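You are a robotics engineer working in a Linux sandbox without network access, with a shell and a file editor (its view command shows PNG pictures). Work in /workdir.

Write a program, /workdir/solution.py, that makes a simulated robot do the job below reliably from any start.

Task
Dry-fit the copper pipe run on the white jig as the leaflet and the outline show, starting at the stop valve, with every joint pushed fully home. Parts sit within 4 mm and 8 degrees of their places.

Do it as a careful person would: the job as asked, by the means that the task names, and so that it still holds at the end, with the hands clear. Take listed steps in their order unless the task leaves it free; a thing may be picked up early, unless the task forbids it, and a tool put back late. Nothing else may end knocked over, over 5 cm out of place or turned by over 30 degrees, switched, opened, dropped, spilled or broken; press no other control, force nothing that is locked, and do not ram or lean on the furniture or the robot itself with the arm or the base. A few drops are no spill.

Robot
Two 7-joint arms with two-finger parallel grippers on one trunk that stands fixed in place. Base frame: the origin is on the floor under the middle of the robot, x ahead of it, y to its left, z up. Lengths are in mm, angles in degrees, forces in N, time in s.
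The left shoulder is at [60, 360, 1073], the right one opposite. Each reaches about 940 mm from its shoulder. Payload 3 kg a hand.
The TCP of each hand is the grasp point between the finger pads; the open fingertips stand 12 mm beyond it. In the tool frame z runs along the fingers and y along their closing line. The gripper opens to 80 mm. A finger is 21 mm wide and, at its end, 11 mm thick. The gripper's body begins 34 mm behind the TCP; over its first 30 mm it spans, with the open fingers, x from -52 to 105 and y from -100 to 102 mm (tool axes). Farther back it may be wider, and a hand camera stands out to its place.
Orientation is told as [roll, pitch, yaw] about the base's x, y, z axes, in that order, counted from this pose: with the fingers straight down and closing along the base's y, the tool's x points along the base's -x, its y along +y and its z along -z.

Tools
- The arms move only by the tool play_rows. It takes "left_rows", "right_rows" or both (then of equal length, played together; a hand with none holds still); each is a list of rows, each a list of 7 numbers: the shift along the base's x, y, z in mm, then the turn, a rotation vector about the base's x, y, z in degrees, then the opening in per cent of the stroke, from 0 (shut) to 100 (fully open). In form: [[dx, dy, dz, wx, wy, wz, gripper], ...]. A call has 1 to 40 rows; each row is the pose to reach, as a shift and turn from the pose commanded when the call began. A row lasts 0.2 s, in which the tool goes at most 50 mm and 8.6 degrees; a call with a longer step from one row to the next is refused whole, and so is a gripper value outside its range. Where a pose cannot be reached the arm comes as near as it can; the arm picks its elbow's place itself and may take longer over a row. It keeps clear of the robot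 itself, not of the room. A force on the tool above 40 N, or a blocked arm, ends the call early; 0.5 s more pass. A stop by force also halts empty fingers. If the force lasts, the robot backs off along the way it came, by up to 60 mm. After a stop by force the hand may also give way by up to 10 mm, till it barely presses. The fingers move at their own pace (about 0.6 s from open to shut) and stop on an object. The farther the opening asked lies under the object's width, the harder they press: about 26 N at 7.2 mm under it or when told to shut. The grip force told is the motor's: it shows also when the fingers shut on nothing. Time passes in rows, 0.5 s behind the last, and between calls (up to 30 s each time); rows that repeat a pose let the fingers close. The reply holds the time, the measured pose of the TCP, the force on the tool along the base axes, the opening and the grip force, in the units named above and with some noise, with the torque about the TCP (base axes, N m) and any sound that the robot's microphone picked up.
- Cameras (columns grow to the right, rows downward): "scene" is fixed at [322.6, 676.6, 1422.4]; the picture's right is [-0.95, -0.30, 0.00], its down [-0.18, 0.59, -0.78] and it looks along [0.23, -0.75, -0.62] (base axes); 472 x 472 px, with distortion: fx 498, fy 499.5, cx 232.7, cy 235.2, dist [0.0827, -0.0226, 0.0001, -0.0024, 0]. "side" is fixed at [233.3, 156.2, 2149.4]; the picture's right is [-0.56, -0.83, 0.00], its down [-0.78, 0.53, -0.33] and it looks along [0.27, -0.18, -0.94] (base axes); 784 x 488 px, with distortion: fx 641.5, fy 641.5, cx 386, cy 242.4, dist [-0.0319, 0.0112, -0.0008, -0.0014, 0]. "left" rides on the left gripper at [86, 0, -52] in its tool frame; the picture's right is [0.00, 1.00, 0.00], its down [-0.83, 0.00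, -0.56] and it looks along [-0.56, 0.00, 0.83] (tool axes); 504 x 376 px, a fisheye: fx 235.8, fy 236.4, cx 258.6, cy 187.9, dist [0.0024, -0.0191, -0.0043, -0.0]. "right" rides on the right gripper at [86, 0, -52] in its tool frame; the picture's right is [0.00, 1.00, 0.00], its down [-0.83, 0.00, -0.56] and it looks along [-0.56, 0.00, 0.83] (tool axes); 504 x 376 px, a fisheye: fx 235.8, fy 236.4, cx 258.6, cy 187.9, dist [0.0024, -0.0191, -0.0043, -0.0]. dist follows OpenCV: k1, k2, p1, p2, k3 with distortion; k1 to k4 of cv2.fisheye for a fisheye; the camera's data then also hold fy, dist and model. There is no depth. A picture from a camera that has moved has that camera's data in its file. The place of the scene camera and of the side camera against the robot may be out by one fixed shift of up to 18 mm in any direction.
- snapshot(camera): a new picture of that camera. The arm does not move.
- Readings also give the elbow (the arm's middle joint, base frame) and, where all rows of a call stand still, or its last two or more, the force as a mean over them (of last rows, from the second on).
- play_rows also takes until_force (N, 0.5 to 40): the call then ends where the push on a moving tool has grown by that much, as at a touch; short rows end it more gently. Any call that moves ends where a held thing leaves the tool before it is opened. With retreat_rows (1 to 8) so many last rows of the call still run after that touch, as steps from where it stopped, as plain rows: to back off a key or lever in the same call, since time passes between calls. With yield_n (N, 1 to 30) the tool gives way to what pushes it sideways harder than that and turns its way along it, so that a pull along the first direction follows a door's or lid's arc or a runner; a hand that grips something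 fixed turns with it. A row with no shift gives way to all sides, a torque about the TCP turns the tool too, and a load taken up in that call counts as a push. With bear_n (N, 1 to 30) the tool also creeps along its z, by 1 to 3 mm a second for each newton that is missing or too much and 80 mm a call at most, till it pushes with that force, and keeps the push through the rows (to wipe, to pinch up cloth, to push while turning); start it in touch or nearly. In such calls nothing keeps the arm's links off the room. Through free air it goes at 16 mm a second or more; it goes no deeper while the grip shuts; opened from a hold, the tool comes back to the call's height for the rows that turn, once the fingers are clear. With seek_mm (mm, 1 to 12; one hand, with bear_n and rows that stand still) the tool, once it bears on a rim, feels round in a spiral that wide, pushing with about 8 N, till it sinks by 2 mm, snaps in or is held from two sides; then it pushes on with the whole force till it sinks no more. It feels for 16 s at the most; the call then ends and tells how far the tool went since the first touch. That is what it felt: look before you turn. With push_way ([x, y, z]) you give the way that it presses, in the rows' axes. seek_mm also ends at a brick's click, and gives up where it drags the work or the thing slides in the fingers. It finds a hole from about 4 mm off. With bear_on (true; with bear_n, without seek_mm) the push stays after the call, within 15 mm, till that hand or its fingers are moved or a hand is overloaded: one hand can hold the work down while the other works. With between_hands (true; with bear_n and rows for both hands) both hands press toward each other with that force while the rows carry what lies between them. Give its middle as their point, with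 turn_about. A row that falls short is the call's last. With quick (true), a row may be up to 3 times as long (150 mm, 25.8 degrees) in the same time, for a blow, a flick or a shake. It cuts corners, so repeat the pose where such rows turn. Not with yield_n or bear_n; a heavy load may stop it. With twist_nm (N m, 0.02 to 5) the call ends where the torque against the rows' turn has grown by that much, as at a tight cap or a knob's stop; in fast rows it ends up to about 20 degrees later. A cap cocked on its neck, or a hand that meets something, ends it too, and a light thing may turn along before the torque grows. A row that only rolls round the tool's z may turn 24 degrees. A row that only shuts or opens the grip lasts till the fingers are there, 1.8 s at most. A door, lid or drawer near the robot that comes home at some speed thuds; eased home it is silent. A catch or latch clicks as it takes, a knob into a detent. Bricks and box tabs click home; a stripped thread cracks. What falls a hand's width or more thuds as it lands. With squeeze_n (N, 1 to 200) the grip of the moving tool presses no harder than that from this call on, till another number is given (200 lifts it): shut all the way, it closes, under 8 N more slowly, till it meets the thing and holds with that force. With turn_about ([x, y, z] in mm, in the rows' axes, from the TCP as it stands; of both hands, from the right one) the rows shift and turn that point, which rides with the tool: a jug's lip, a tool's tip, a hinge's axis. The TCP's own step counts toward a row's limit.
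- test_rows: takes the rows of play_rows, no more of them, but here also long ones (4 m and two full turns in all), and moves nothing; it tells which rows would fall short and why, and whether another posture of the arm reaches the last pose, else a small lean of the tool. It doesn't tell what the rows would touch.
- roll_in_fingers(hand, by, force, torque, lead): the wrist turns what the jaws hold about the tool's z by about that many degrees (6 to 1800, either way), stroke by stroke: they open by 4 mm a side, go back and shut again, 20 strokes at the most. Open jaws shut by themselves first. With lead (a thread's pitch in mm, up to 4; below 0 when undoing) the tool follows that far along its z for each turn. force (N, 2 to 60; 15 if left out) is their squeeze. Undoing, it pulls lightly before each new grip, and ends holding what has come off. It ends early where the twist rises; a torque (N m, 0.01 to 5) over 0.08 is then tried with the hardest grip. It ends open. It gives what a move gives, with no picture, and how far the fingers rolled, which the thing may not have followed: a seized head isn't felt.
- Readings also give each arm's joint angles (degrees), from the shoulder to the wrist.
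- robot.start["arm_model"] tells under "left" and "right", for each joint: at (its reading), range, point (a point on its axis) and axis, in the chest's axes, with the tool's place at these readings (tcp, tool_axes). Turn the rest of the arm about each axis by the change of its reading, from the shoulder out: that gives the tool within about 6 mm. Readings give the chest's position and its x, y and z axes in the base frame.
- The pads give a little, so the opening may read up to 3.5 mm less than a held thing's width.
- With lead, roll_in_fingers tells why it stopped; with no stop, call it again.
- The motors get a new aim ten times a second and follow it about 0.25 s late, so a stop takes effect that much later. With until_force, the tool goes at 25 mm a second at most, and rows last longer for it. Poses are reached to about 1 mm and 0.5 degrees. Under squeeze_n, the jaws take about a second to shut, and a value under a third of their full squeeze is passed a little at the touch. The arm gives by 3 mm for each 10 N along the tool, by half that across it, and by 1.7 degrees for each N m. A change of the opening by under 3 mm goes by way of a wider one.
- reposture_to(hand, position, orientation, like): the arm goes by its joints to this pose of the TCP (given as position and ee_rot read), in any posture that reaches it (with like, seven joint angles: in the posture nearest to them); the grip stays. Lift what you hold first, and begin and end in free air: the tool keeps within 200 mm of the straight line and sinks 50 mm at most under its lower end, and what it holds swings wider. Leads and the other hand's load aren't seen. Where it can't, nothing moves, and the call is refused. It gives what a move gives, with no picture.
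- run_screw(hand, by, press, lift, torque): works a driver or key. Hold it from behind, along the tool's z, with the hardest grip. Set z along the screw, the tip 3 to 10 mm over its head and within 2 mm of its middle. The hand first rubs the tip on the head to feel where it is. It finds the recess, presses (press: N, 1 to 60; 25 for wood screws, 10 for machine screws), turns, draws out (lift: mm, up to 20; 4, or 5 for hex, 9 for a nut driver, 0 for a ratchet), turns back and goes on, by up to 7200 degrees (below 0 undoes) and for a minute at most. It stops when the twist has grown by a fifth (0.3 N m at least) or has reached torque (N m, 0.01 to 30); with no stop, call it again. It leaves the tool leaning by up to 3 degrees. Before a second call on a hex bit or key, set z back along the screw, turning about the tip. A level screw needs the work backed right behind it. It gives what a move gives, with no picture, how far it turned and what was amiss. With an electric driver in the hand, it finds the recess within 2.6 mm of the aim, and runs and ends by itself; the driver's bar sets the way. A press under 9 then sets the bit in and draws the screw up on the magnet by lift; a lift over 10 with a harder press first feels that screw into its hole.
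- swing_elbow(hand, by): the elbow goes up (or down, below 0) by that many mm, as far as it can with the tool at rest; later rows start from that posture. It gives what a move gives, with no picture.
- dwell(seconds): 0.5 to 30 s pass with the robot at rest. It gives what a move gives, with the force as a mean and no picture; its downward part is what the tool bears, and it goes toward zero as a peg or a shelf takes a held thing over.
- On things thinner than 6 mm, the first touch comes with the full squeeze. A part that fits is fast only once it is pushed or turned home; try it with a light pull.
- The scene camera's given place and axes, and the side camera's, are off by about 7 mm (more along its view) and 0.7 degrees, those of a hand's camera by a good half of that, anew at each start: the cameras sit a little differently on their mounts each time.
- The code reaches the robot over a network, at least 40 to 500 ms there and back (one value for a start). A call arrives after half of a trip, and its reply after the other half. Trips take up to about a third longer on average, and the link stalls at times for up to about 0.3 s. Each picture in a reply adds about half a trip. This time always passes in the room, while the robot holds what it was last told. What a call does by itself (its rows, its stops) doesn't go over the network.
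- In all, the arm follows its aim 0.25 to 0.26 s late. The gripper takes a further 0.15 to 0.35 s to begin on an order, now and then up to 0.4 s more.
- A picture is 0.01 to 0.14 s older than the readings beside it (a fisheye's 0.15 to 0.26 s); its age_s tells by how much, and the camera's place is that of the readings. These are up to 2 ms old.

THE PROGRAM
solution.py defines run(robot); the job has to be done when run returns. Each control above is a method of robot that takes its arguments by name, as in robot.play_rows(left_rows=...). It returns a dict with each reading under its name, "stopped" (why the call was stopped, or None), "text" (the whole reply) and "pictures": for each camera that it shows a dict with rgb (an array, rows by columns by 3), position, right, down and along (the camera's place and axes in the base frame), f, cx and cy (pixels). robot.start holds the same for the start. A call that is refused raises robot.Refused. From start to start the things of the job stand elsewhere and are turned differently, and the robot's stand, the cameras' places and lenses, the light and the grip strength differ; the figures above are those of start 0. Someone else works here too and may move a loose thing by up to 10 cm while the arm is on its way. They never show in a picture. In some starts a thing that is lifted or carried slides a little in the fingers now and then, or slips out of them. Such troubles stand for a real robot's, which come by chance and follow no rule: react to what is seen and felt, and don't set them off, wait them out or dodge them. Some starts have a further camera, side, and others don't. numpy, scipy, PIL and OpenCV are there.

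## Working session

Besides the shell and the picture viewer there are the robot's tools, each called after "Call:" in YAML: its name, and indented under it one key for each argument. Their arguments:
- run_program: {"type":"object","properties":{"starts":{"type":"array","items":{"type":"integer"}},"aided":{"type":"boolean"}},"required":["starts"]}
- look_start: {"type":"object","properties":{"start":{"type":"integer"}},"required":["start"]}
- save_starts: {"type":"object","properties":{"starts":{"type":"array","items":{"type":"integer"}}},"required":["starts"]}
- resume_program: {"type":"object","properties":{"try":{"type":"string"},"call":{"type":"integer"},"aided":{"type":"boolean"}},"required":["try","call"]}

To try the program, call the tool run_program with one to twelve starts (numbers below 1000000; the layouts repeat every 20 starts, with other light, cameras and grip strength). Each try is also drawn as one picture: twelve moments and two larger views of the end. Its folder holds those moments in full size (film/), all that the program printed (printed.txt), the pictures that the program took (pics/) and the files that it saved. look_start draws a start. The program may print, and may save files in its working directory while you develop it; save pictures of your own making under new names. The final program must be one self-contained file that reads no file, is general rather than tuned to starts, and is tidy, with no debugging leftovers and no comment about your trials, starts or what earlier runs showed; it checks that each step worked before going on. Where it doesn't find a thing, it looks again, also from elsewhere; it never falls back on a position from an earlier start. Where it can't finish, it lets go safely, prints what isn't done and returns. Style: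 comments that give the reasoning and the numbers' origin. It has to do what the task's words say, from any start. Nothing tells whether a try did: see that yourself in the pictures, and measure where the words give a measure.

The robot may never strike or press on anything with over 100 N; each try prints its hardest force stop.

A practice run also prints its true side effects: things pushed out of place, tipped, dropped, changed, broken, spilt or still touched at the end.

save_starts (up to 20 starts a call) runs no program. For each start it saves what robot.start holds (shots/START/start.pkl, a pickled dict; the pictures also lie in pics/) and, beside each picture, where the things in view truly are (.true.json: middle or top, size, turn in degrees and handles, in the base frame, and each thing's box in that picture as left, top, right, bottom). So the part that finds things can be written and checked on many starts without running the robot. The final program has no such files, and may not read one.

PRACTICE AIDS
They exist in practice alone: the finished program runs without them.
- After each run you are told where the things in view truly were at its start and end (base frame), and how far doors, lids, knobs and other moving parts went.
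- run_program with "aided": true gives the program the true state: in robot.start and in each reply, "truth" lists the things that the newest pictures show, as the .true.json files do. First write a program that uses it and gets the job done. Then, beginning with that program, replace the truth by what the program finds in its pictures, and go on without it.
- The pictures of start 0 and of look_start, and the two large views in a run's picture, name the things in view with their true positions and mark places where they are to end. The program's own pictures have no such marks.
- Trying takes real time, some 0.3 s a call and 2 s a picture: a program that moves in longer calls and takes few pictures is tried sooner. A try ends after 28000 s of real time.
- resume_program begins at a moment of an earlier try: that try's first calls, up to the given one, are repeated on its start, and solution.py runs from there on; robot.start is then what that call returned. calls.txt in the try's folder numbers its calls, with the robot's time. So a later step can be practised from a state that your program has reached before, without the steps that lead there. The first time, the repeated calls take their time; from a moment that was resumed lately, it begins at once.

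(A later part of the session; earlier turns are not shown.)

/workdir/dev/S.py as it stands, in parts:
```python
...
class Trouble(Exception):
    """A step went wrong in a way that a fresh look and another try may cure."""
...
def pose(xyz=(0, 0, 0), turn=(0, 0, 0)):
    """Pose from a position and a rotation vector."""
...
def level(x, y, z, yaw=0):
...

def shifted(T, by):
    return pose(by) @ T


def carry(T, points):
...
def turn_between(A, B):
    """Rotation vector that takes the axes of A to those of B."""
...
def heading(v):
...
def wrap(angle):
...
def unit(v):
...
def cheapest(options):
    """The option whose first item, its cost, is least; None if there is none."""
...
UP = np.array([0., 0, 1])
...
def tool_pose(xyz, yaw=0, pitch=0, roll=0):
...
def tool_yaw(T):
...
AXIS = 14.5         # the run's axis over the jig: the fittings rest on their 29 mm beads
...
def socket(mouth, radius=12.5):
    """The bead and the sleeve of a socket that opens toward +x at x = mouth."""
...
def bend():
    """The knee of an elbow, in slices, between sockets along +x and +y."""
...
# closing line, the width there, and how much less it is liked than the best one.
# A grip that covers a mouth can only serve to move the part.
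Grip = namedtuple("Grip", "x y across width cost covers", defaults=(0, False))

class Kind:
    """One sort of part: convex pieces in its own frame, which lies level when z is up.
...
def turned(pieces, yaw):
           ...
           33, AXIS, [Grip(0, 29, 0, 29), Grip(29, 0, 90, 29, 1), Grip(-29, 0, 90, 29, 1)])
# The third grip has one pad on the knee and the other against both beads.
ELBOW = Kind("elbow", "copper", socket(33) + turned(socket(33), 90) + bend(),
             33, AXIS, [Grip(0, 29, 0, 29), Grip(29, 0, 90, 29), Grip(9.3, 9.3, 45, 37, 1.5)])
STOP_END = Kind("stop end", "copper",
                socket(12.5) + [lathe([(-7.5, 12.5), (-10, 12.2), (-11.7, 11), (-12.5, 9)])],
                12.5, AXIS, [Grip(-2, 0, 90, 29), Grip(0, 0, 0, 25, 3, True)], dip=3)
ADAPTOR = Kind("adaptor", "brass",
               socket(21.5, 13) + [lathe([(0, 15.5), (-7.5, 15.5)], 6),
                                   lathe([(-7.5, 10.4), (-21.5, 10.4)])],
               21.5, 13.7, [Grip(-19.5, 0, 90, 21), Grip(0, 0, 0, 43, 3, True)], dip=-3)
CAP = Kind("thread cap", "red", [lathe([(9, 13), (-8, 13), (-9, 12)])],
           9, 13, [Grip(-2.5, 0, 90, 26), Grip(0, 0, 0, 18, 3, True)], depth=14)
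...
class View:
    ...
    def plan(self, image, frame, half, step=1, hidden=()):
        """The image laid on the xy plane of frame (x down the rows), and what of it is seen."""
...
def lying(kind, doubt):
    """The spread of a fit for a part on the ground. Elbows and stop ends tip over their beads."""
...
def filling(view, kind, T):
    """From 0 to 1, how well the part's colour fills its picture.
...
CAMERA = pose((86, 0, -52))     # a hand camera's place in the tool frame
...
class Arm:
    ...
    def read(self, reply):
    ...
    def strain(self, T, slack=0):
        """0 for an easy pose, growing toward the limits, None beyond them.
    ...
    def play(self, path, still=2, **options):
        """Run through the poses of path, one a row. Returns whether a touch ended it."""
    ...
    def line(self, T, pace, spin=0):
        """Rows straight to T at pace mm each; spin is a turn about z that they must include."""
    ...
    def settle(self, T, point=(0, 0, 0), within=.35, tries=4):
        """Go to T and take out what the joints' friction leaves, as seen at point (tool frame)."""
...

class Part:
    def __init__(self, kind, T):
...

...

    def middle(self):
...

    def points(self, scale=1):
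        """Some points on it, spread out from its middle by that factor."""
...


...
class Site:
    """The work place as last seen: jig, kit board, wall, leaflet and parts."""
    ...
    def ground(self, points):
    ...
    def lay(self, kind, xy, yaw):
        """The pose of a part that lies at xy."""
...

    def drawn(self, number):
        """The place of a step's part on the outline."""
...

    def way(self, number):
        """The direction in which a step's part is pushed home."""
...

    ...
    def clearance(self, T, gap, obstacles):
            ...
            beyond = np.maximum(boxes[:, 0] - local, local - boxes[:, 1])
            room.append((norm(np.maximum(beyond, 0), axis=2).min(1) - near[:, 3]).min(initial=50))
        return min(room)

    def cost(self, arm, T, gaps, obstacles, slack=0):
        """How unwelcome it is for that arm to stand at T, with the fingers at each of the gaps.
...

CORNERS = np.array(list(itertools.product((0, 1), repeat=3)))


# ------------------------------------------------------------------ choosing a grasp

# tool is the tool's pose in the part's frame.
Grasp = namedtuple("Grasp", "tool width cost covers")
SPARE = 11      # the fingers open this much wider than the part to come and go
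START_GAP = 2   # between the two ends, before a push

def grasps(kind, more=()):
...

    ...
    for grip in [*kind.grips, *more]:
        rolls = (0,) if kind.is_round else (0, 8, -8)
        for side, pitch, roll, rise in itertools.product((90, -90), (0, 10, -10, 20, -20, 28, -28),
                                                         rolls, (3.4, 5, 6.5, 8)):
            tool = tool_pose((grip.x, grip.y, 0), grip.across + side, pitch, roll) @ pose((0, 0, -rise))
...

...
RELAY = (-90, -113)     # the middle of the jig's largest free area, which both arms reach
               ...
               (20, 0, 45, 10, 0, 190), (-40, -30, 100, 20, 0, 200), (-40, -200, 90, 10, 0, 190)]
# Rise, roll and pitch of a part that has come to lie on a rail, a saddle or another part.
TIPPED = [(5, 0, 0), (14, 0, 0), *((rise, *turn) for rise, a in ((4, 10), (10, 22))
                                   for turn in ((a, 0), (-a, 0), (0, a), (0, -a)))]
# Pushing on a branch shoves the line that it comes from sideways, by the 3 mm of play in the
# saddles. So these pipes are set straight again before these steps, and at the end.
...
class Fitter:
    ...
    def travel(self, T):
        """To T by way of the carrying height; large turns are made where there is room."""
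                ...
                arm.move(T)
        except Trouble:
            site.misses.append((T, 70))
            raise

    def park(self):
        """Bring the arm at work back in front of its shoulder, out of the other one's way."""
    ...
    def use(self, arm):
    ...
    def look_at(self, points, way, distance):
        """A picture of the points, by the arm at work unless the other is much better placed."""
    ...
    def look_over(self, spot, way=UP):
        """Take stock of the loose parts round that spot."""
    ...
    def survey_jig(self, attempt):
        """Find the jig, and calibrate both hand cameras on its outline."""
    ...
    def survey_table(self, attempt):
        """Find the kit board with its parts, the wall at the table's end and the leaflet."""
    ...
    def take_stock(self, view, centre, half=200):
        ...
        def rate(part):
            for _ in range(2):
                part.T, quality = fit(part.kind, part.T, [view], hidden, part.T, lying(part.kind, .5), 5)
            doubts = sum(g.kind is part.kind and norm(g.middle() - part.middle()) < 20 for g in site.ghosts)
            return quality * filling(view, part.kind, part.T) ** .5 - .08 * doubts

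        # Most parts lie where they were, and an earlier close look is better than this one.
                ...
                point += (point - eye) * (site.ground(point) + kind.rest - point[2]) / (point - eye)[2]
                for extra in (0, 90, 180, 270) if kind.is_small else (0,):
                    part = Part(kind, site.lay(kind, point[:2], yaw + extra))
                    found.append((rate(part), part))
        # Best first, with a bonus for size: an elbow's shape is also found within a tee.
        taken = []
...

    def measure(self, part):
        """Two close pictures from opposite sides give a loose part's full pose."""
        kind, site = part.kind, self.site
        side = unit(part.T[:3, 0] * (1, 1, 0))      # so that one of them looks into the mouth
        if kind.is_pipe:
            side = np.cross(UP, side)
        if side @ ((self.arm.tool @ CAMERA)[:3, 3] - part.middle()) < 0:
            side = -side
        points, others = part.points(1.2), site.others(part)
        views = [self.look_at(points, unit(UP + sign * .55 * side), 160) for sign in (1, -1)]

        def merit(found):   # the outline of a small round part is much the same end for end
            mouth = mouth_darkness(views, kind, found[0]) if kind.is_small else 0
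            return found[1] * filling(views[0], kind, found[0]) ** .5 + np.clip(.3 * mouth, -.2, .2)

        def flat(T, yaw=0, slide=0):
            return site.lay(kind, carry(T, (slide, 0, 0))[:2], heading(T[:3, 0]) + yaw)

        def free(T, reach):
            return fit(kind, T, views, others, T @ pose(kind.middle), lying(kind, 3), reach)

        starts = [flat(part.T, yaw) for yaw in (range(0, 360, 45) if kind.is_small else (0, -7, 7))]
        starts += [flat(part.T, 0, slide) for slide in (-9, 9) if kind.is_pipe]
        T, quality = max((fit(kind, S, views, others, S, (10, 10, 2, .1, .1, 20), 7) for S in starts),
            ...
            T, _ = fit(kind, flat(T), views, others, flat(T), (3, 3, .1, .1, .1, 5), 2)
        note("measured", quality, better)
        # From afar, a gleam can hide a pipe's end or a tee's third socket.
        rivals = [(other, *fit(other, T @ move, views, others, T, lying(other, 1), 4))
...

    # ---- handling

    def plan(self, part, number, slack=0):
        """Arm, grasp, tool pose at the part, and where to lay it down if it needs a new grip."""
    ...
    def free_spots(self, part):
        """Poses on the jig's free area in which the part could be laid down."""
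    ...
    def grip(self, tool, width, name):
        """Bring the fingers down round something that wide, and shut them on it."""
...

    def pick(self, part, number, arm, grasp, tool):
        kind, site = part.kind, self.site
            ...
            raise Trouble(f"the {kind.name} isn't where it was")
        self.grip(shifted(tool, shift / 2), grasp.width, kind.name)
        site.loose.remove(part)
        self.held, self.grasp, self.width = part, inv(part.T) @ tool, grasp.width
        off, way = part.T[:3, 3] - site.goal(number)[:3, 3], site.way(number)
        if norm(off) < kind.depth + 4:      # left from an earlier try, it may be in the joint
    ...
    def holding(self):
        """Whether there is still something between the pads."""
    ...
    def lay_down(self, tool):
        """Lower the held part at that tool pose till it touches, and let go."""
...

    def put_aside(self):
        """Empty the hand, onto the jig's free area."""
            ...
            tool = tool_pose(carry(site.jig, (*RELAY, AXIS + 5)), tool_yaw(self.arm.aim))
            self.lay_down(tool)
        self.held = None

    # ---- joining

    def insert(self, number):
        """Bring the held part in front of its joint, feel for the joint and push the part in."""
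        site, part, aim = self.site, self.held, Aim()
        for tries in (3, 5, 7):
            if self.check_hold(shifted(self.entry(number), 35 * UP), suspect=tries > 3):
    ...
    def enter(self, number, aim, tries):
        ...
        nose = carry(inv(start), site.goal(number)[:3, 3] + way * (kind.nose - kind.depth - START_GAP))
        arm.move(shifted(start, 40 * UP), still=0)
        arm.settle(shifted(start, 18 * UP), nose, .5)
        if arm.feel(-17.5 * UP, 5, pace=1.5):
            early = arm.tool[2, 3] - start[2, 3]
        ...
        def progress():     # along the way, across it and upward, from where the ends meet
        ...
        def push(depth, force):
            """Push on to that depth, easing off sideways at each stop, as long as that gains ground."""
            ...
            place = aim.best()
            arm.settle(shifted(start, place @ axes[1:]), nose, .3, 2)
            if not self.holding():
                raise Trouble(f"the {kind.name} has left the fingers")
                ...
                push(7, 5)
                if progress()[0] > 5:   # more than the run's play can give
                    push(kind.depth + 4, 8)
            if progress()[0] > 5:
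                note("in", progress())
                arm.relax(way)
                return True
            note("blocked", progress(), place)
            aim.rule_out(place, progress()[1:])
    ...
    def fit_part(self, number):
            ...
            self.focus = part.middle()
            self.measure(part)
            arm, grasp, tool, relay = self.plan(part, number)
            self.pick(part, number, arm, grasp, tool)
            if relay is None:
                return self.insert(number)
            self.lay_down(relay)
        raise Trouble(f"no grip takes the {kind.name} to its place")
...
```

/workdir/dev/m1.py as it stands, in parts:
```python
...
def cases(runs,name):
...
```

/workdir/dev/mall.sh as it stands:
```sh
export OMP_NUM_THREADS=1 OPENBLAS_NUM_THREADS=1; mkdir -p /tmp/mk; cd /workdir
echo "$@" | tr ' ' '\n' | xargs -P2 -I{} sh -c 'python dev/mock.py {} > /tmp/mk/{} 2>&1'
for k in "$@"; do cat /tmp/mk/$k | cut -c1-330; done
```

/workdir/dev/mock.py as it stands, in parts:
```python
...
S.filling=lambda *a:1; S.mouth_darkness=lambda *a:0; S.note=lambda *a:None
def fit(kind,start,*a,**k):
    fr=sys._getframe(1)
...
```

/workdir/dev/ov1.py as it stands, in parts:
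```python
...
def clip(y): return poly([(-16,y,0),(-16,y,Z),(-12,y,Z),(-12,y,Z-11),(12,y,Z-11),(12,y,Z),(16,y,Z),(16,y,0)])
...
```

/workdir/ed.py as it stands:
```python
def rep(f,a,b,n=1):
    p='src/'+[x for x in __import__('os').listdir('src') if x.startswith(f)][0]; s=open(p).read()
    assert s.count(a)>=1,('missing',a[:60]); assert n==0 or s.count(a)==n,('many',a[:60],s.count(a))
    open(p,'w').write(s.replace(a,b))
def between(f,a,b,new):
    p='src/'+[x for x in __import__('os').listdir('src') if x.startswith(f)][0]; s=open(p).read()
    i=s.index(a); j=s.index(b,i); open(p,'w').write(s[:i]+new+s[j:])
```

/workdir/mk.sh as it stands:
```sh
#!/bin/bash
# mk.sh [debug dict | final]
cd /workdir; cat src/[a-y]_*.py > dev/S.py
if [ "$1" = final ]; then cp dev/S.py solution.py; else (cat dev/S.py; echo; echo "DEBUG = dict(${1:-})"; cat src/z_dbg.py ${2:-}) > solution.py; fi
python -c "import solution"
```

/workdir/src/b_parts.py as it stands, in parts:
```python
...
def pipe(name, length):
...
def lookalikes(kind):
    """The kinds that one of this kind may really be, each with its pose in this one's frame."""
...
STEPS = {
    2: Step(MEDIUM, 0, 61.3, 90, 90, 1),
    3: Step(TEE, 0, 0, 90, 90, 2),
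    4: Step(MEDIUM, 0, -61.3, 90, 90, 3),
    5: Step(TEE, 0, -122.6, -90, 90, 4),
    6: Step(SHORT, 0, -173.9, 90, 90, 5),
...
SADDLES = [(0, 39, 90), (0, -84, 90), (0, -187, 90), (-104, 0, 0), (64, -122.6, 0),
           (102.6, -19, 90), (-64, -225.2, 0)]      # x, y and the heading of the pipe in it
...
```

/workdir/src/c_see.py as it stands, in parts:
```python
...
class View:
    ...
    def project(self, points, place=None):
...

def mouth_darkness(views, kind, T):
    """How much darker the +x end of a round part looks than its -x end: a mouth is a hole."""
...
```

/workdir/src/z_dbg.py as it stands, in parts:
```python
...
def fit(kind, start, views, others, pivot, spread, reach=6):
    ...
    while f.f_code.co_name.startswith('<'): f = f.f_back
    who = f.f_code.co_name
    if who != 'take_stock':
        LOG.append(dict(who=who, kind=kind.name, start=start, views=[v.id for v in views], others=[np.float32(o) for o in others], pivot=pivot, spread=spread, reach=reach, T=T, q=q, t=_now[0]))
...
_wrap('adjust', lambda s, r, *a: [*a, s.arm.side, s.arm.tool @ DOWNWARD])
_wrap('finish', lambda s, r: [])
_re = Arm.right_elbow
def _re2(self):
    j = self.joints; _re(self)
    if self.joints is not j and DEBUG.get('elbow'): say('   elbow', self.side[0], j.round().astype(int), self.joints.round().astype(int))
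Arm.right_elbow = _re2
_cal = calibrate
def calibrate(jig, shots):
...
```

```bash
cd /workdir && cat > /tmp/e1.py <<'E'
from ed import *
# 1 signed distance
rep('f_','''            room.append((norm(np.maximum(beyond, 0), axis=2).min(1) - near[:, 3]).min(initial=50))''',
'''            apart = norm(np.maximum(beyond, 0), axis=2) + np.minimum(beyond.max(2), 0)  # < 0 inside
            room.append((apart.min(1) - near[:, 3]).min(initial=50))''')
# 2 grips
rep('b_','''# A grip that covers a mouth can only serve to move the part.
Grip = namedtuple("Grip", "x y across width cost covers", defaults=(0, False))''',
'''# A grip that covers the joint's end can only serve to move the part. One whose pads touch at
# a few points only has to be square to the part, and deep.
Grip = namedtuple("Grip", "x y across width cost covers square", defaults=(0, False, False))''')
rep('b_','''# The third grip has one pad on the knee and the other against both beads.
ELBOW = Kind("elbow", "copper", socket(33) + turned(socket(33), 90) + bend(),
             33, AXIS, [Grip(0, 29, 0, 29), Grip(29, 0, 90, 29), Grip(9.3, 9.3, 45, 37, 1.5)])''',
'''# An elbow is held by a bead, from a mouth to its back, or from its knee to both beads.
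ELBOW = Kind("elbow", "copper", socket(33) + turned(socket(33), 90) + bend(), 33, AXIS,
             [Grip(0, 29, 0, 29), Grip(29, 0, 90, 29), Grip(11.5, 0, 0, 44, 1.5, square=True),
              Grip(0, 11.5, 90, 44, 1.5, square=True), Grip(9.3, 9.3, 45, 37, 2, square=True)])''')
rep('b_','Grip(-2, 0, 90, 29), Grip(0, 0, 0, 25','Grip(-2, 0, 90, 27.5), Grip(0, 0, 0, 25')
rep('g_','''        rolls = (0,) if kind.is_round else (0, 8, -8)
        for side, pitch, roll, rise in itertools.product((90, -90), (0, 10, -10, 20, -20, 28, -28),
                                                         rolls, (3.4, 5, 6.5, 8)):''',
'''        rolls = (0,) if kind.is_round or grip.square else (0, 8, -8)
        rises = (3.4, 5) if grip.square else (3.4, 5, 6.5, 8)
        for side, pitch, roll, rise in itertools.product((90, -90), (0, 10, -10, 20, -20, 28, -28),
                                                         rolls, rises):''')
rep('g_','START_GAP = 2   # between','START_GAP = 3.5     # between')
# 3 hollowness
s=open('src/c_see.py').read(); i=s.index('def mouth_darkness')
open('src/c_see.py','w').write(s[:i]+'''def hollowness(views, kind, T):
    """How much more the +x end of a round part looks like a hole than its -x end.

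    Across a hole the shade is dark and uneven. A closed end may be as dark, but it is even.
    """
    scores = []
    for end in (1, -1):
        view = max(views, key=lambda v: end * unit(v.place[:3, 3] - T[:3, 3]) @ T[:3, 0])
        red = np.log(cv2.GaussianBlur(view.rgb[..., 0], (0, 0), .7) + 5)
        face = [[(end * kind.nose, y, z) for y in range(-11, 12)] for z in (-3, 0, 3)]
        back = [[(x, y, 12) for y in range(-6, 7, 3)] for x in (-4, 0, 4)]
        across, lit = (sample(red, view.project(carry(T, points))) for points in (face, back))
        scores.append(np.log(abs(np.diff(across.mean(0))).sum() + .02)
                      + np.median(lit) - np.median(across))
    return scores[0] - scores[1]


''')
E
python /tmp/e1.py 2>&1 || (cd /workdir && PYTHONPATH=. python /tmp/e1.py); grep -n "mouth_darkness" -r src dev/mock.py
```

```text
src/h_job.py:296:            mouth = mouth_darkness(views, kind, found[0]) if kind.is_small else 0
dev/mock.py:90:S.filling=lambda *a:1; S.mouth_darkness=lambda *a:0; S.note=lambda *a:None
```

```bash
cd /workdir && diff -rq src src_bak3; cat > /tmp/e2.py <<'E'
from ed import *
rep('f_','''    def drawn(self, number):''','''    def stand(self, kind, xy):
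        """The two poses of a small part that has fallen and stands on end at xy."""
        return [pose((*xy, self.ground(np.r_[xy, 0]) + kind.nose), (0, a, 0)) for a in (90, -90)]

    def drawn(self, number):''')
rep('a_','''def shifted(T, by):''','''def levelled(T):
    return level(*T[:3, 3], heading(T[:3, 0]))


def on_end(T):
    return abs(T[2, 0]) > .9


def shifted(T, by):''')
rep('h_','''                part.T, quality = fit(part.kind, part.T, [view], hidden, part.T, lying(part.kind, .5), 5)
            doubts = sum(g.kind is part.kind and norm(g.middle() - part.middle()) < 20 for g in site.ghosts)
            return quality * filling(view, part.kind, part.T) ** .5 - .08 * doubts
''','''                part.T, quality = fit(part.kind, part.T, [view], hidden, levelled(part.T),
                                      lying(part.kind, .5), 5)
            doubts = on_end(part.T) + sum(g.kind is part.kind and norm(g.middle() - part.middle()) < 20
                                          for g in site.ghosts)
            return quality * filling(view, part.kind, part.T) ** .5 - .08 * doubts
''')
rep('h_','''                for extra in (0, 90, 180, 270) if kind.is_small else (0,):
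                    part = Part(kind, site.lay(kind, point[:2], yaw + extra))
                    found.append((rate(part), part))
''','''                poses = [site.lay(kind, point[:2], yaw + extra) for extra in (0, 90, 180, 270)]
                for T in poses + site.stand(kind, point[:2]) if kind.is_small else poses[:1]:
                    part = Part(kind, T)
                    found.append((rate(part), part))
''')
between('h_','    def measure(self, part):','    # ---- handling','''    def measure(self, part):
        """Two close pictures from opposite sides give a loose part's full pose.

        They are taken along a fitting, so that one of them looks into its mouth.
        """
        kind, site = part.kind, self.site
        for _ in range(2):
            side = levelled(part.T)[:3, int(kind.is_pipe)]
            if side @ ((self.arm.tool @ CAMERA)[:3, 3] - part.middle()) < 0:
                side = -side
            views = [self.look_at(part.points(1.2), unit(UP + sign * .55 * side), 160)
                     for sign in (1, -1)]
            found, quality = resting_pose(site, part, views)
            if found.kind is kind and quality < .5:
                site.ghosts.append(Part(kind, part.T))
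                raise Trouble(f"the {kind.name} isn't where it was")
            part.kind, part.T = found.kind, found.T
            if found.kind is not kind:
                raise Trouble(f"what looked like a {kind.name} is a {found.kind.name}")
            if not kind.is_small or on_end(part.T) or abs(side @ part.T[:3, 0]) > .7:
                break

''')
rep('h_','''# Rise, roll and pitch of a part that has come to lie on a rail, a saddle or another part.
TIPPED = [(5, 0, 0), (14, 0, 0), *((rise, *turn) for rise, a in ((4, 10), (10, 22))
                                   for turn in ((a, 0), (-a, 0), (0, a), (0, -a)))]
''','')
rep('f_','''CORNERS = np.array(list(itertools.product((0, 1), repeat=3)))
''','''def resting_pose(site, part, views):
    """What a loose part really is and how it rests, by close views; and that fit's quality."""
    kind, others = part.kind, site.others(part)

    def merit(found):   # the outline of a small round part is much the same end for end
        mouth = np.clip(.1 * hollowness(views, kind, found[0]), -.2, .2) if kind.is_small else 0
        return found[1] * filling(views[0], kind, found[0]) ** .5 + mouth

    def flat(T, yaw=0, slide=0):
        return site.lay(kind, carry(T, (slide, 0, 0))[:2], heading(T[:3, 0]) + yaw)

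    def slid(T):
        return fit(kind, T, views, others, levelled(T), (10, 10, 2, .1, .1, 20), 7)

    def free(T):
        return fit(kind, T, views, others, T @ pose(kind.middle), lying(kind, 3), 5)

    starts = [flat(part.T, yaw) for yaw in (range(0, 360, 45) if kind.is_small else (0, -7, 7))]
    starts += [flat(part.T, 0, slide) for slide in (-9, 9) if kind.is_pipe]
    T, quality = max(map(slid, starts), key=merit)
    starts = [T] + [shifted(T, rise * UP) @ pose(turn=(roll, pitch, 0))
                    for rise, roll, pitch in TIPPED if quality < .65 and not (roll and kind.is_round)]
    tipped, better = free(max(map(free, starts), key=lambda found: found[1])[0])
    # A tee's or an elbow's tilt is seen to 3 degrees. A round part counts as tipped, or as
    # lying on something, only if that fits clearly better.
    if (better > quality + .08 or abs(flat(T)[2, 3] - T[2, 3]) > 3
            or not kind.is_round and norm(turn_between(flat(tipped), tipped)) > 5):
        T, quality = tipped, better
    else:
        T, _ = fit(kind, flat(T), views, others, flat(T), (3, 3, .1, .1, .1, 5), 2)
    # From afar, a gleam can hide a pipe's end or a tee's third socket.
    rivals = [(other, *fit(other, T @ move, views, others, T, lying(other, 1), 4))
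              for other, move in lookalikes(kind)]
    rivals += [(kind, *slid(S)) for S in site.stand(kind, T[:2, 3]) if kind.is_small]
    note("measured", quality, better, *[r[2] for r in rivals])
    kind, T, quality = max([(kind, T, quality), *(r for r in rivals if r[2] > .5)],
                           key=lambda r: r[2] * sum(filling(view, *r[:2]) for view in views))
    return Part(kind, T), quality
''')
rep('f_','''class Part:''','''CORNERS = np.array(list(itertools.product((0, 1), repeat=3)))
# Rise, roll and pitch of a part that has come to lie on a rail, a saddle or another part.
TIPPED = [(5, 0, 0), (14, 0, 0), *((rise, *turn) for rise, a in ((4, 10), (10, 22))
                                   for turn in ((a, 0), (-a, 0), (0, a), (0, -a)))]


class Part:''')
# drops
rep('h_','''        except Trouble:
            site.misses.append((T, 70))
            raise
''','''        except Trouble:
            if self.holding() or not self.held:     # a load that slips out says nothing about T
                site.misses.append((T, 70))
            raise
''')
rep('h_','''            self.lay_down(tool)
        self.held = None
''','''            self.lay_down(tool)
        elif self.held:
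            self.focus, self.held = self.arm.tool[:3, 3], None  # it has fallen about here
''')
rep('h_','''    def put_aside(self):''','''    def topple(self, part):
        """Lay a part that stands on end on its side, by turning the hand through 75 degrees.

        The hand can lean 50 degrees away from its camera and 25 toward it. So leaning, the
        fingertips clear the ground if the pads' middle is 15.5 mm over it.
        """
        site, kind = self.site, part.kind
        obstacles, width = site.obstacles(but=part), min(2 * kind.cloud[:, 1].max(), 29)
        places = [(np.r_[xy, site.ground(np.r_[xy, 0]) + 15.5], pitch) for xy, pitch in
                  [(part.T[:2, 3], 50), *((T[:2, 3], -25) for T in self.free_spots(part)[:1])]]
        options = []
        for arm in self.arms:
            best = [cheapest((site.cost(arm, T, (width, width + SPARE), obstacles, .5), T)
                             for yaw in range(0, 360, 15)
                             for T in [tool_pose(xyz, yaw, pitch) @ pose((0, 0, -3.4))])
                    for xyz, pitch in places]
            if len(best) == 2 and all(best):
                options.append((best[0][0] + best[1][0], arm, best[0][1], best[1][1]))
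        if not options:
            raise Trouble(f"the fingers don't get round the standing {kind.name}")
        _, arm, take, leave = cheapest(options)
        self.use(arm)
        self.travel(take @ pose((0, 0, -55)))
        self.take(part, take, width)
        arm.move(shifted(arm.aim, 20 * UP), pace=8, still=0)
        self.lay_down(leave)

    def put_aside(self):''')
rep('h_','''        self.grip(shifted(tool, shift / 2), grasp.width, kind.name)
        site.loose.remove(part)
        self.held, self.grasp, self.width = part, inv(part.T) @ tool, grasp.width
''','''        part.T = shifted(part.T, shift / 2)
        self.take(part, shifted(tool, shift / 2), grasp.width)
''')
rep('h_','''    def pick(self, part, number, arm, grasp, tool):''','''    def take(self, part, tool, width):
        self.grip(tool, width, part.kind.name)
        self.site.loose.remove(part)
        self.held, self.grasp, self.width = part, inv(part.T) @ tool, width

    def pick(self, part, number, arm, grasp, tool):''')
rep('h_','''            self.measure(part)
            arm, grasp''','''            self.measure(part)
            if on_end(part.T):
                self.topple(part)
                self.look_over(self.focus)
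                continue
            arm, grasp''')
# pivot
rep('h_','for tries in (3, 5, 7):','for tries in (1, 3, 5, 7):')
rep('h_','''        arm.move(shifted(start, 40 * UP), still=0)
        arm.settle(shifted(start, 18 * UP), nose, .5)
''','''        saddle = site.saddle(number)

        def aimed(place):
            """The tool's pose with the nose at that place. A pipe swings about its saddle for it."""
            T = shifted(start, place @ axes[1:])
            if saddle is None:
                return T
            tip = carry(T, nose)
            ahead, aside, _ = axes @ (tip - saddle)
            swing = heading((ahead + START_GAP, aside - np.clip(aside, -PLAY, PLAY)))
            return pose(tip, swing * UP) @ pose(-tip) @ T

        arm.move(shifted(start, 40 * UP), still=0)
        arm.settle(shifted(aimed(aim.best() * (1, 0)), 18 * UP), nose, .5)
''')
rep('h_','''            arm.settle(shifted(start, place @ axes[1:]), nose, .3, 2)
''','''            arm.settle(aimed(place), nose, .3, 2)
''')
rep('h_','''                if progress()[0] > 5:   # more than the run's play can give
                    push(kind.depth + 4, 8)
''','''                if progress()[0] > 5:   # more than the run's play can give
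                    swing = turn_between(aimed(place), start)
                    if norm(swing) > .5:    # back in line, which draws the fitting along
                        arm.play(arm.line(pose(saddle, swing) @ pose(-saddle) @ arm.aim, .5))
                        note("  straight", swing, progress(), axes @ (arm.force - rest))
                    push(kind.depth + 4, 8)
''')
rep('g_','START_GAP = 3.5     # between the two ends, before a push','START_GAP = 3.5     # between the two ends, before a push\nPLAY = .5       # how far a pipe may lie aside in its saddle, which has 1 mm to spare each way')
rep('f_','''    def way(self, number):''','''    def saddle(self, number):
        """The middle of the saddle that a step's part lies in; None if it isn't a pipe."""
        step = STEPS[number]
        x, y, _ = min(SADDLES, key=lambda s: np.hypot(s[0] - step.x, s[1] - step.y))
        return carry(self.jig, (x, y, AXIS)) if step.kind.is_pipe else None

    def way(self, number):''')
rep('z_','''_wrap('finish', lambda s, r: [])''','''_wrap('finish', lambda s, r: [])
_wrap('topple', lambda s, r, p: [p.T])
_adj = Fitter.adjust
def _adj2(self, *a):
    try: return _adj(self, *a)
    except Trouble as e: say('   ADJUST FAILED', *a, e); raise
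Fitter.adjust = _adj2''')
rep('z_',"    who = f.f_code.co_name\n    if who != 'take_stock':","    who = f.f_code.co_name\n    if who not in ('take_stock', 'rate'):")
E
python /tmp/e2.py && sed -i 's/S.mouth_darkness=/S.hollowness=/; s/^def fit(kind,start,\*a,\*\*k):/S.resting_pose=lambda site,p,v:(p,.8)\ndef fit(kind,start,*a,**k):/' dev/mock.py && ./mk.sh && grep -n "saddle" src/b_parts.py && python - <<'E'
import sys; sys.path.insert(0,'dev'); import S,numpy as np
s=S.Site(np.eye(4))
for n in S.STEPS:
    if s.saddle(n) is not None:
        k=S.STEPS[n].kind; print(n,s.saddle(n),(s.drawn(n)[:3,3]+s.way(n)*(k.nose-k.depth)-s.saddle(n))@s.way(n))
E
```

```text
Files src/b_parts.py and src_bak3/b_parts.py differ
Files src/c_see.py and src_bak3/c_see.py differ
Files src/f_site.py and src_bak3/f_site.py differ
Files src/g_plan.py and src_bak3/g_plan.py differ
50:    # Held 9 mm from its free end, the fingers pass behind the saddle all the way home.
53:    if length > 110:    # only a long pipe leaves room between the saddle and the socket
2 [ 0.  39.  14.5] 50.599999999999994
4 [  0.  -84.   14.5] 51.0
6 [   0.  -187.    14.5] 31.400000000000006
8 [-104.     0.    14.5] 71.0
10 [  64.  -122.6   14.5] 31.0
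12 [102.6 -19.   14.5] 70.6
14 [ -64.  -225.2   14.5] 31.0
```

```bash
cd /workdir && cat > dev/m7.py <<'E'
from m1 import *
R=sys.argv[1].split(',')
S.note=lambda *a:print('   ',np.round(a[1:],2),end=' ')
for run,f,k,T0,views,others,c,yaw,tl in cases(R,['thread cap','stop end','adaptor']):
    f.site.others=lambda p:others
    p,q=S.resting_pose(f.site,S.Part(k,T0),views)
    print(run[4:],k.name,round(q,2),round(S.wrap(S.heading(p.T[:3,0])-yaw-(90 if k is S.CAP else -90))),(c-p.middle()).round(1),'END' if S.on_end(p.T) else '')
E
(python dev/m7.py 027_start0,027_start3 > /tmp/a1 2>&1 &  python dev/m7.py 027_start8,027_start18,027_start19 > /tmp/a2 2>&1; wait); cat /tmp/a1 /tmp/a2
```

```text
    [0.81 0.78 0.7  0.51] start0 stop end 0.81 0 [0.2 0.7 1.2] 
    [0.79 0.69 0.66 0.49] start0 stop end 0.79 1 [0.1 0.5 1.2] 
    [0.88 0.83 0.57 0.42] start0 stop end 0.88 6 [-0.4  0.8  0.3] 
    [0.81 0.8  0.48 0.6 ] start0 adaptor 0.81 0 [1.1 0.9 1.1] 
    [0.9  0.9  0.62 0.64] start0 thread cap 0.9 -1 [0.3 1.2 0.7] 
    [1.   1.   0.67 0.69] start0 thread cap 1.0 0 [-0.3  1.   0.6] 
    [1.   1.   0.69 0.67] start0 thread cap 1.0 0 [-0.   1.1  0.6] 
    [0.87 0.81 0.59 0.52] start3 stop end 0.87 -1 [ 0.6 -0.1  0.8] 
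    [0.78 0.79 0.66 0.78] start3 stop end 0.78 -1 [0.8 0.5 0.8] 
    [0.91 0.94 0.71 0.45] start3 stop end 0.91 1 [-0.   0.1 -0.1] 
    [0.71 0.74 0.47 0.57] start3 adaptor 0.71 0 [1.7 0.3 0.6] 
    [0.89 0.89 0.74 0.64] start3 thread cap 0.74 85 [1.  0.8 2. ] END
    [1.   1.   0.69 0.66] start3 thread cap 1.0 -1 [1.2 0.1 0.3] 
    [1.   1.   0.71 0.69] start3 thread cap 1.0 0 [-0.1 -0.2  0.3] 
    [1.   1.   0.64 0.64] start3 thread cap 1.0 0 [ 0.3 -0.1  0.3] 
    [0.82 0.87 0.6  0.57] start8 stop end 0.82 -1 [-1.   0.6  0.6] 
    [0.84 0.87 0.59 0.49] start8 stop end 0.84 -176 [-1.3  0.4 -0.3] 
    [0.83 0.79 0.64 0.64] start8 stop end 0.83 0 [0.2 0.3 0.6] 
    [0.86 0.86 0.66 0.44] start8 stop end 0.86 -1 [ 0.3  0.3 -0.6] 
    [0.79 0.79 0.43 0.48] start8 adaptor 0.79 0 [-0.5  0.5  0.5] 
    [0.95 0.94 0.73 0.65] start8 thread cap 0.95 1 [-0.7  0.5  0.2] 
    [1.   1.   0.68 0.68] start8 thread cap 1.0 0 [-0.4  0.6 -0. ] 
    [1.   1.   0.68 0.66] start8 thread cap 1.0 0 [-0.6  0.7 -0. ] 
    [0.82 0.85 0.62 0.74] start18 stop end 0.82 -1 [-0.5  0.8  0.7] 
    [0.78 0.77 0.46 0.44] start18 stop end 0.78 -1 [-0.1  0.3  0.7] 
    [0.79 0.82 0.61 0.46] start18 stop end 0.79 -2 [-1.1  0.5  0.8] 
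    [0.83 0.88 0.69 0.49] start18 stop end 0.83 1 [-0.8  0.2 -0.2] 
    [0.72 0.72 0.48 0.37] start18 adaptor 0.72 0 [ 0.9 -0.7  0.6] 
    [0.92 0.93 0.63 0.63] start18 thread cap 0.92 0 [-0.1  0.3  0.3] 
    [1.   1.   0.66 0.66] start18 thread cap 1.0 0 [0.1 0.3 0.1] 
    [0.84 0.83 0.55 0.5 ] start19 stop end 0.84 -1 [-0.8  1.2  0.8] 
    [0.86 0.79 0.58 0.54] start19 stop end 0.86 1 [0.5 0.6 0.9] 
    [0.9  0.9  0.62 0.49] start19 stop end 0.9 0 [-0.6  1.3 -0.1] 
    [0.83 0.79 0.5  0.58] start19 adaptor 0.83 0 [0.7 0.9 0.7] 
    [0.94 0.95 0.63 0.61] start19 thread cap 0.94 1 [-0.4  1.3  0.3] 
    [1.   1.   0.66 0.66] start19 thread cap 1.0 0 [-0.3  0.4  0.3] 
```

```bash
cd /workdir && time bash dev/mall.sh 8 16 9 19 0 3 4 18
```

```text
== 8 (712, 61)
The run is fitted and checked.
2r 3r 4r 5r 6r 7r 8r 9r 10r 11r! 11r 12r> 12l 13r> 13l 14r 15r 16r> 16r | sim 2345s cpu 133 {'repost': 212, 'look': 116} {'viewpoint': 9, 'plan': 39, 'adjust': 48}
{'elbow-wall': 123, 'wrist-wall': 29, 'limit': 14, 'hand-wall': 6, 'hand-leaflet': 6, 'hands': 337, 'room': 7, 'load': 16}
== 16 (712, 111)
The run is fitted and checked.
2r 3r 4r 5r 6r 7r 8r 9r 10r 11r! 11r 12r> 12l 13r> 13l 14r> 14r 15r 16r> 16r | sim 2336s cpu 115 {'repost': 196, 'look': 119} {'viewpoint': 9, 'plan': 40, 'adjust': 30}
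{'elbow-wall': 86, 'wrist-wall': 17, 'limit': 13, 'hand-wall': 7, 'hands': 346, 'hand-leaflet': 9, 'room': 9, 'load': 16}
== 9 (612, 161)
The run is fitted and checked.
2r 3r 4r 5r 6r 7r 8r 9r 10r 11r 12r> 12l 13r> 13l 14r>! 14r> 14r 15r 16r> 16r | sim 2229s cpu 127 {'repost': 177, 'look': 119} {'viewpoint': 11, 'plan': 67, 'adjust': 25}
{'elbow-wall': 35, 'wrist-wall': 11, 'limit': 11, 'hand-wall': 7, 'hand-leaflet': 6, 'hands': 305, 'room': 8, 'load': 13}
== 19 (712, 161)
The run is fitted and checked.
2r> 2l 3r 4r 5r 6r 7r 8r 9r 10r> 10l 11r! 11r 12r> 12l 13r> 13l 14r> 14r 15r 16r> 16r | sim 2592s cpu 147 {'repost': 229, 'look': 125} {'viewpoint': 9, 'plan': 57, 'adjust': 40}
{'elbow-wall': 39, 'wrist-wall': 16, 'limit': 12, 'hand-wall': 8, 'hand-leaflet': 8, 'hands': 368, 'room': 8, 'load': 15}
== 0 (662, 161)
The run is fitted and checked.
2r 3l 4r 5r 6r 7r 8r 9r 10r 11r> 11l 12r> 12l 13r> 13l 14r> 14r 15r 16r> 16r | sim 2453s cpu 123 {'repost': 217, 'look': 122} {'viewpoint': 11, 'plan': 48, 'adjust': 24}
{'elbow-wall': 40, 'wrist-wall': 17, 'limit': 11, 'hand-wall': 10, 'hands': 346, 'hand-leaflet': 8, 'room': 8, 'load': 14}
== 3 (562, 11)
The run is fitted and checked.
2r 3r 4r 5r 6r 7r 8r 9r 10r 11r> 11r 12r 13r> 13r 14r> 14l 15r 16r> 16l | sim 2286s cpu 104 {'repost': 207, 'look': 119} {'viewpoint': 12, 'plan': 42, 'adjust': 14}
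{'elbow-wall': 176, 'wrist-wall': 14, 'limit': 11, 'hand-wall': 11, 'hand-leaflet': 9, 'hands': 261, 'room': 8, 'load': 16}
== 4 (512, 111)
The run is fitted and checked.
2r 3l 4r 5r 6l 7l 8r 9r 10r 11r 12r 13r 14r> 14l 15r 16r> 16l | sim 2307s cpu 103 {'repost': 230, 'look': 113} {'viewpoint': 12, 'plan': 43, 'adjust': 13}
{'elbow-wall': 39, 'wrist-wall': 16, 'limit': 2, 'hand-wall': 10, 'hand-leaflet': 9, 'hands': 272, 'room': 8, 'load': 14}
== 18 (512, 161)
The run is fitted and checked.
2r 3r 4r 5l 6l 7r 8r 9r 10r 11l 12r 13r> 13l 14r> 14r 15r 16r> 16r | sim 2261s cpu 101 {'repost': 208, 'look': 116} {'viewpoint': 13, 'plan': 39, 'adjust': 13}
{'elbow-wall': 24, 'wrist-wall': 16, 'limit': 0, 'hand-wall': 6, 'hands': 258, 'hand-leaflet': 8, 'room': 8, 'load': 16}
  !! elbow-wall (24, '', ['persist', 'survey_jig', 'use', 'sweep'])
  !! limit (0, 16, ['fit_part', 'pick', 'travel', 'sweep'])
real	8m8.274s
user	15m54.458s
sys	0m0.588s
```

```bash
cd /workdir && cat > /tmp/e3.py <<'E'
from ed import *
rep('f_','''    # From afar, a gleam can hide''','''    if kind.is_small:
        T, quality = max([(T, quality), *map(slid, site.stand(kind, T[:2, 3]))],
                         key=lambda found: found[1] - .05 * on_end(found[0]))
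    # From afar, a gleam can hide''')
rep('f_','''    rivals += [(kind, *slid(S)) for S in site.stand(kind, T[:2, 3]) if kind.is_small]
    note("measured", quality, better, *[r[2] for r in rivals])
''','''    note("measured", quality, better)
''')
E
python /tmp/e3.py; cat > dev/x1.py <<'E'

def _run(self):
    self.survey_jig(0); self.survey_table(0); site = self.site; arm = self.arms[0]
    spots = iter([(-90, -60), (-90, -170), (60, -200), (60, -40)])
    for kind, number in ((CAP, 16), (STOP_END, 9), (ADAPTOR, 15)):
      for k, side in enumerate((0, 180)):
        try:
            part = min((p for p in site.loose if p.kind is kind), key=lambda p: norm(p.middle() - carry(site.jig, (*RELAY, 0))))
            self.measure(part)
            if k == 0:
                a, grasp, tool, relay = self.plan(part, number); self.pick(part, number, a, grasp, tool); self.put_aside(); self.measure(part)
            width = 26 if kind is CAP else 29
            tool = tool_pose(part.middle() + (0, 0, 2), heading(part.T[:3, 0]) + side, -25) @ pose((0, 0, -3.4))
            a = min(self.arms, key=lambda a: 99 if a.strain(tool) is None else a.strain(tool) + (a is not self.arm)); self.use(a)
            self.travel(tool @ pose((0, 0, -55))); self.take(part, tool, width); a.move(shifted(a.aim, 20 * UP), pace=8)
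            xyz = carry(site.jig, (*RELAY, max(kind.nose, 15) + 2))
            c, leave = cheapest((site.cost(a, T, [width], site.obstacles()), T) for yaw in range(0, 360, 15) for T in [tool_pose(xyz, yaw, 52) @ pose((0, 0, -3.4))])
            self.lay_down(leave); site.loose.remove(part)
            self.look_over(self.focus)
            part = min((p for p in site.loose if p.kind is kind), key=lambda p: norm(p.middle() - xyz)); say('STOCK', part.T)
            self.measure(part); say('FITS', [(round(float(e['q']), 2), on_end(e['T'])) for e in LOG[-6:]])
            if on_end(part.T):
                self.topple(part); self.look_over(self.focus)
                part = min((p for p in site.loose if p.kind is kind), key=lambda p: norm(p.middle() - xyz)); say('STOCK2', part.T)
            if k == 1:
                self.measure(part); a, grasp, tool, relay = self.plan(part, number); self.pick(part, number, a, grasp, tool)
                self.lay_down(shifted(site.jig, site.jig[:3, :3] @ np.r_[next(spots), kind.rest]) @ pose(turn=(0, 0, tool_yaw(a.aim) - tool_yaw(self.grasp))) @ self.grasp)
        except Trouble as e: print(kind.name, e); self.put_aside()
Fitter.run = _run
E
./mk.sh "" dev/x1.py
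```

```text
(no output)
```

Call:
run_program:
  starts: [0]
  aided: true

```text
start 0: the program ran to its end; ended at 1045 s after 589 calls; force stops 1, the hardest at 50 N; side effects: none; picture: runs/028_start0/film.png
truly, at the start (base frame, mm): medium copper pipe middle [726.0, -328.0, 765.0], turned -90.0 degrees; beaded copper tee middle [615.0, -210.0, 769.0], turned -90.0 degrees; medium copper pipe middle [726.0, -178.0, 765.0], turned -90.0 degrees; beaded copper tee middle [510.0, -200.0, 769.0], turned -90.0 degrees; short copper pipe middle [726.0, -478.0, 765.0], turned -90.0 degrees; beaded copper elbow middle [615.0, -309.0, 769.0], turned -90.0 degrees; long copper pipe middle [726.0, -428.0, 765.0], turned -90.0 degrees; copper stop end middle [614.0, -394.0, 769.0], turned -90.0 degrees; short copper pipe middle [726.0, -228.0, 765.0], turned -90.0 degrees; beaded copper elbow middle [532.0, -309.0, 769.0], turned -90.0 degrees; long copper pipe middle [726.0, -278.0, 765.0], turned -90.0 degrees; copper stop end middle [613.0, -460.0, 769.0], turned -90.0 degrees; short copper pipe middle [726.0, -378.0, 765.0], turned -90.0 degrees; brass tap adaptor middle [539.0, -394.0, 768.0], turned -90.0 degrees; thread cap middle [533.0, -460.0, 767.0], turned -90.0 degrees; copper kit board middle [638.0, -328.0, 750.0], turned -90.0 degrees
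truly, at the end (base frame, mm): medium copper pipe middle [726.0, -328.0, 765.0], turned -90.0 degrees; beaded copper tee middle [615.0, -210.0, 769.0], turned -90.0 degrees; medium copper pipe middle [726.0, -178.0, 765.0], turned -90.0 degrees; beaded copper tee middle [510.0, -200.0, 769.0], turned -90.0 degrees; short copper pipe middle [726.0, -478.0, 765.0], turned -90.0 degrees; beaded copper elbow middle [615.0, -309.0, 769.0], turned -90.0 degrees; long copper pipe middle [726.0, -428.0, 765.0], turned -90.0 degrees; copper stop end middle [594.0, 69.0, 764.0], turned -104.0 degrees; short copper pipe middle [726.0, -228.0, 765.0], turned -90.0 degrees; beaded copper elbow middle [532.0, -309.0, 769.0], turned -90.0 degrees; long copper pipe middle [726.0, -278.0, 765.0], turned -90.0 degrees; copper stop end middle [613.0, -460.0, 769.0], turned -90.0 degrees; short copper pipe middle [726.0, -378.0, 765.0], turned -90.0 degrees; brass tap adaptor middle [574.0, 48.0, 773.0], turned -29.0 degrees; thread cap middle [572.0, 101.0, 765.0], turned 14.0 degrees; copper kit board middle [638.0, -328.0, 750.0], turned -90.0 degrees
stop end the fingers met something beside the stop end
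adaptor the right arm didn't get there: stopped (right hand): the force on the tool passed its limit at 50 N (the readings are from after the stop); the commanded pose is now the measured one
ValueError('min() iterable argument is empty') []
time: 1044.9
left_position: [389.5, 560.8, 1031.1]
left_ee_rot: [0.1, 0.1, 0.0]
left_force: [-0.9, 0.5, 0.3]
left_ft_torque: [-0.08, -0.02, 0.0]
left_width: 39.9
left_finger_force: 0.0
left_joint angles: [-36.0, -25.8, 4.7, 151.1, 2.3, 54.7, -33.1]
left_elbow: [14.0, 318.7, 1391.9]
right_position: [
```

```bash
cd /workdir && grep -v "pick #\|measured" runs/028_start0/trace.txt | sed 's/\(take_stock[^v]*v [0-9]*\).*/\1/' | cut -c1-190 | tail -n +6
```

```text
236s plan [2] 16 0 right [-0.0 1.7 4.7 0.0 -20.0 -90.0] at [532.5 -459.8 771.3 -0.0 -13.0 -89.5] relay [572.2 47.2 769.3 0.0 -4.0 90.0]
264s grip [0] 18.10
299s measure [1] thread cap [568.9 46.2 764.5 0.0 0.0 89.7] 0.66 # 27 true [0.1 0.8 0.5] 0.00 90
322s grip [0] 25.80
353s take_stock [0] 15 v 29
STOCK [570.7 46.7 760.4 -179.0 90.0 178.6]
366s measure [1] thread cap [570.3 47.0 760.6 -49.9 90.0 -46.8] 1.00 # 39 true [-0.3 1.0 0.4] 47.00 0
FITS [(0.62, np.False_), (0.72, np.False_), (0.83, np.False_), (0.83, np.False_), (1.0, np.True_), (1.0, np.True_)]
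389s grip [0] 25.60
407s topple [0] [570.2 54.1 766.5 101.9 14.9 105.1]
416s take_stock [1] 15 v 32
STOCK2 [571.2 51.8 764.4 -0.0 -0.1 -74.2]
427s measure [1] thread cap [571.1 51.5 764.4 -0.0 0.0 105.7] 0.68 # 52 true [-0.1 1.5 0.6] 17.00 88
475s grip [0] 25.90
506s take_stock [1] 15 v 35
STOCK [570.8 43.8 760.3 0.0 90.0 -0.1]
520s measure [1] thread cap [570.7 44.3 760.8 97.4 -90.0 -95.9] 0.99 # 65 true [-0.7 -0.3 0.2] -62.00 180
FITS [(0.72, np.False_), (0.67, np.False_), (0.66, np.False_), (0.37, np.False_), (0.99, np.True_), (0.99, np.True_)]
571s grip [0] 25.60
588s topple [1] [570.2 53.0 767.3 76.5 -15.0 -75.0]
596s take_stock [1] 15 v 38
STOCK2 [569.1 46.2 764.4 -0.0 -0.1 -73.7]
608s measure [1] thread cap [568.9 46.4 764.5 0.0 0.0 -73.5] 0.66 # 78 true [0.1 0.6 0.5] 16.00 90
608s plan [0] 16 0 right [-2.5 -0.0 3.4 0.0 -0.0 180.0] at [568.2 48.8 767.9 -0.0 -0.0 106.5]
627s grip [0] 25.90
655s measure [2] stop end [613.4 -394.7 767.9 0.0 3.0 -179.8] 0.53 # 92 true [-0.4 0.7 1.1] -90.00 93
655s plan [2] 9 0 right [-2.0 -0.0 6.5 0.0 -0.0 180.0] at [615.1 -394.7 774.5 -0.0 -3.0 0.2]
681s grip [0] 28.30
714s measure [1] stop end [572.9 47.6 765.8 0.1 3.0 -134.8] 0.49 # 106 true [0.1 1.4 0.2] -45.00 82
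739s grip [0] 28.40
781s take_stock [2] 15 v 47
STOCK [575.3 43.4 763.8 178.3 -86.2 176.7]
792s measure [1] stop end [575.2 43.1 763.3 51.6 90.0 44.7] 0.53 # 118 true [-0.2 0.9 0.7] 30.00 180
FITS [(0.38, np.False_), (0.67, np.False_), (0.73, np.False_), (0.67, np.False_), (0.86, np.True_), (0.53, np.True_)]
841s grip [0] 28.70
859s topple [1] [569.6 45.1 768.4 -113.4 15.2 -135.1]
869s take_stock [2] 15 v 50
STOCK2 [592.2 65.8 765.7 0.1 -7.0 88.2]
883s measure [2] stop end [591.1 66.6 764.4 -46.4 -90.0 29.4] 0.86 # 131 true [-0.1 -0.6 -0.4] -105.00 0
894s PRINT stop end the fingers met something beside the stop end
936s measure [2] adaptor [539.0 -394.7 767.1 -0.0 -3.0 179.6] 0.38 # 144 true [-0.0 0.7 0.9] -90.00 87
936s plan [1] 15 0 right [-19.5 -0.0 8.0 0.0 -0.0 180.0] at [558.9 -394.8 774.0 0.0 3.0 -0.4]
956s grip [0] 19.70
988s measure [1] adaptor [573.7 1.6 765.0 0.0 -3.0 -0.6] 0.36 # 158 true [-0.7 1.4 1.0] 89.00 87
1013s grip [0] 30.00
1045s PRINT ValueError('min() iterable argument is empty') []
1045s PRINT time: 1044.9
left_position: [389.5, 560.8, 1031.1]
left_ee_rot: [0.1, 0.1, 0.0]
left_force: [-0.9, 0.5, 0.3]
left_ft_torque: [-0.08, -0.02, 0.0]
left_width: 39.9
left_finger_force: 0.0
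left_joint angles: [-36.0, -25.8, 4.7, 151.1, 2.3, 54.7, -33.1]
left_elbow: [14.0, 318.7, 1391.9]
right_position: [
```

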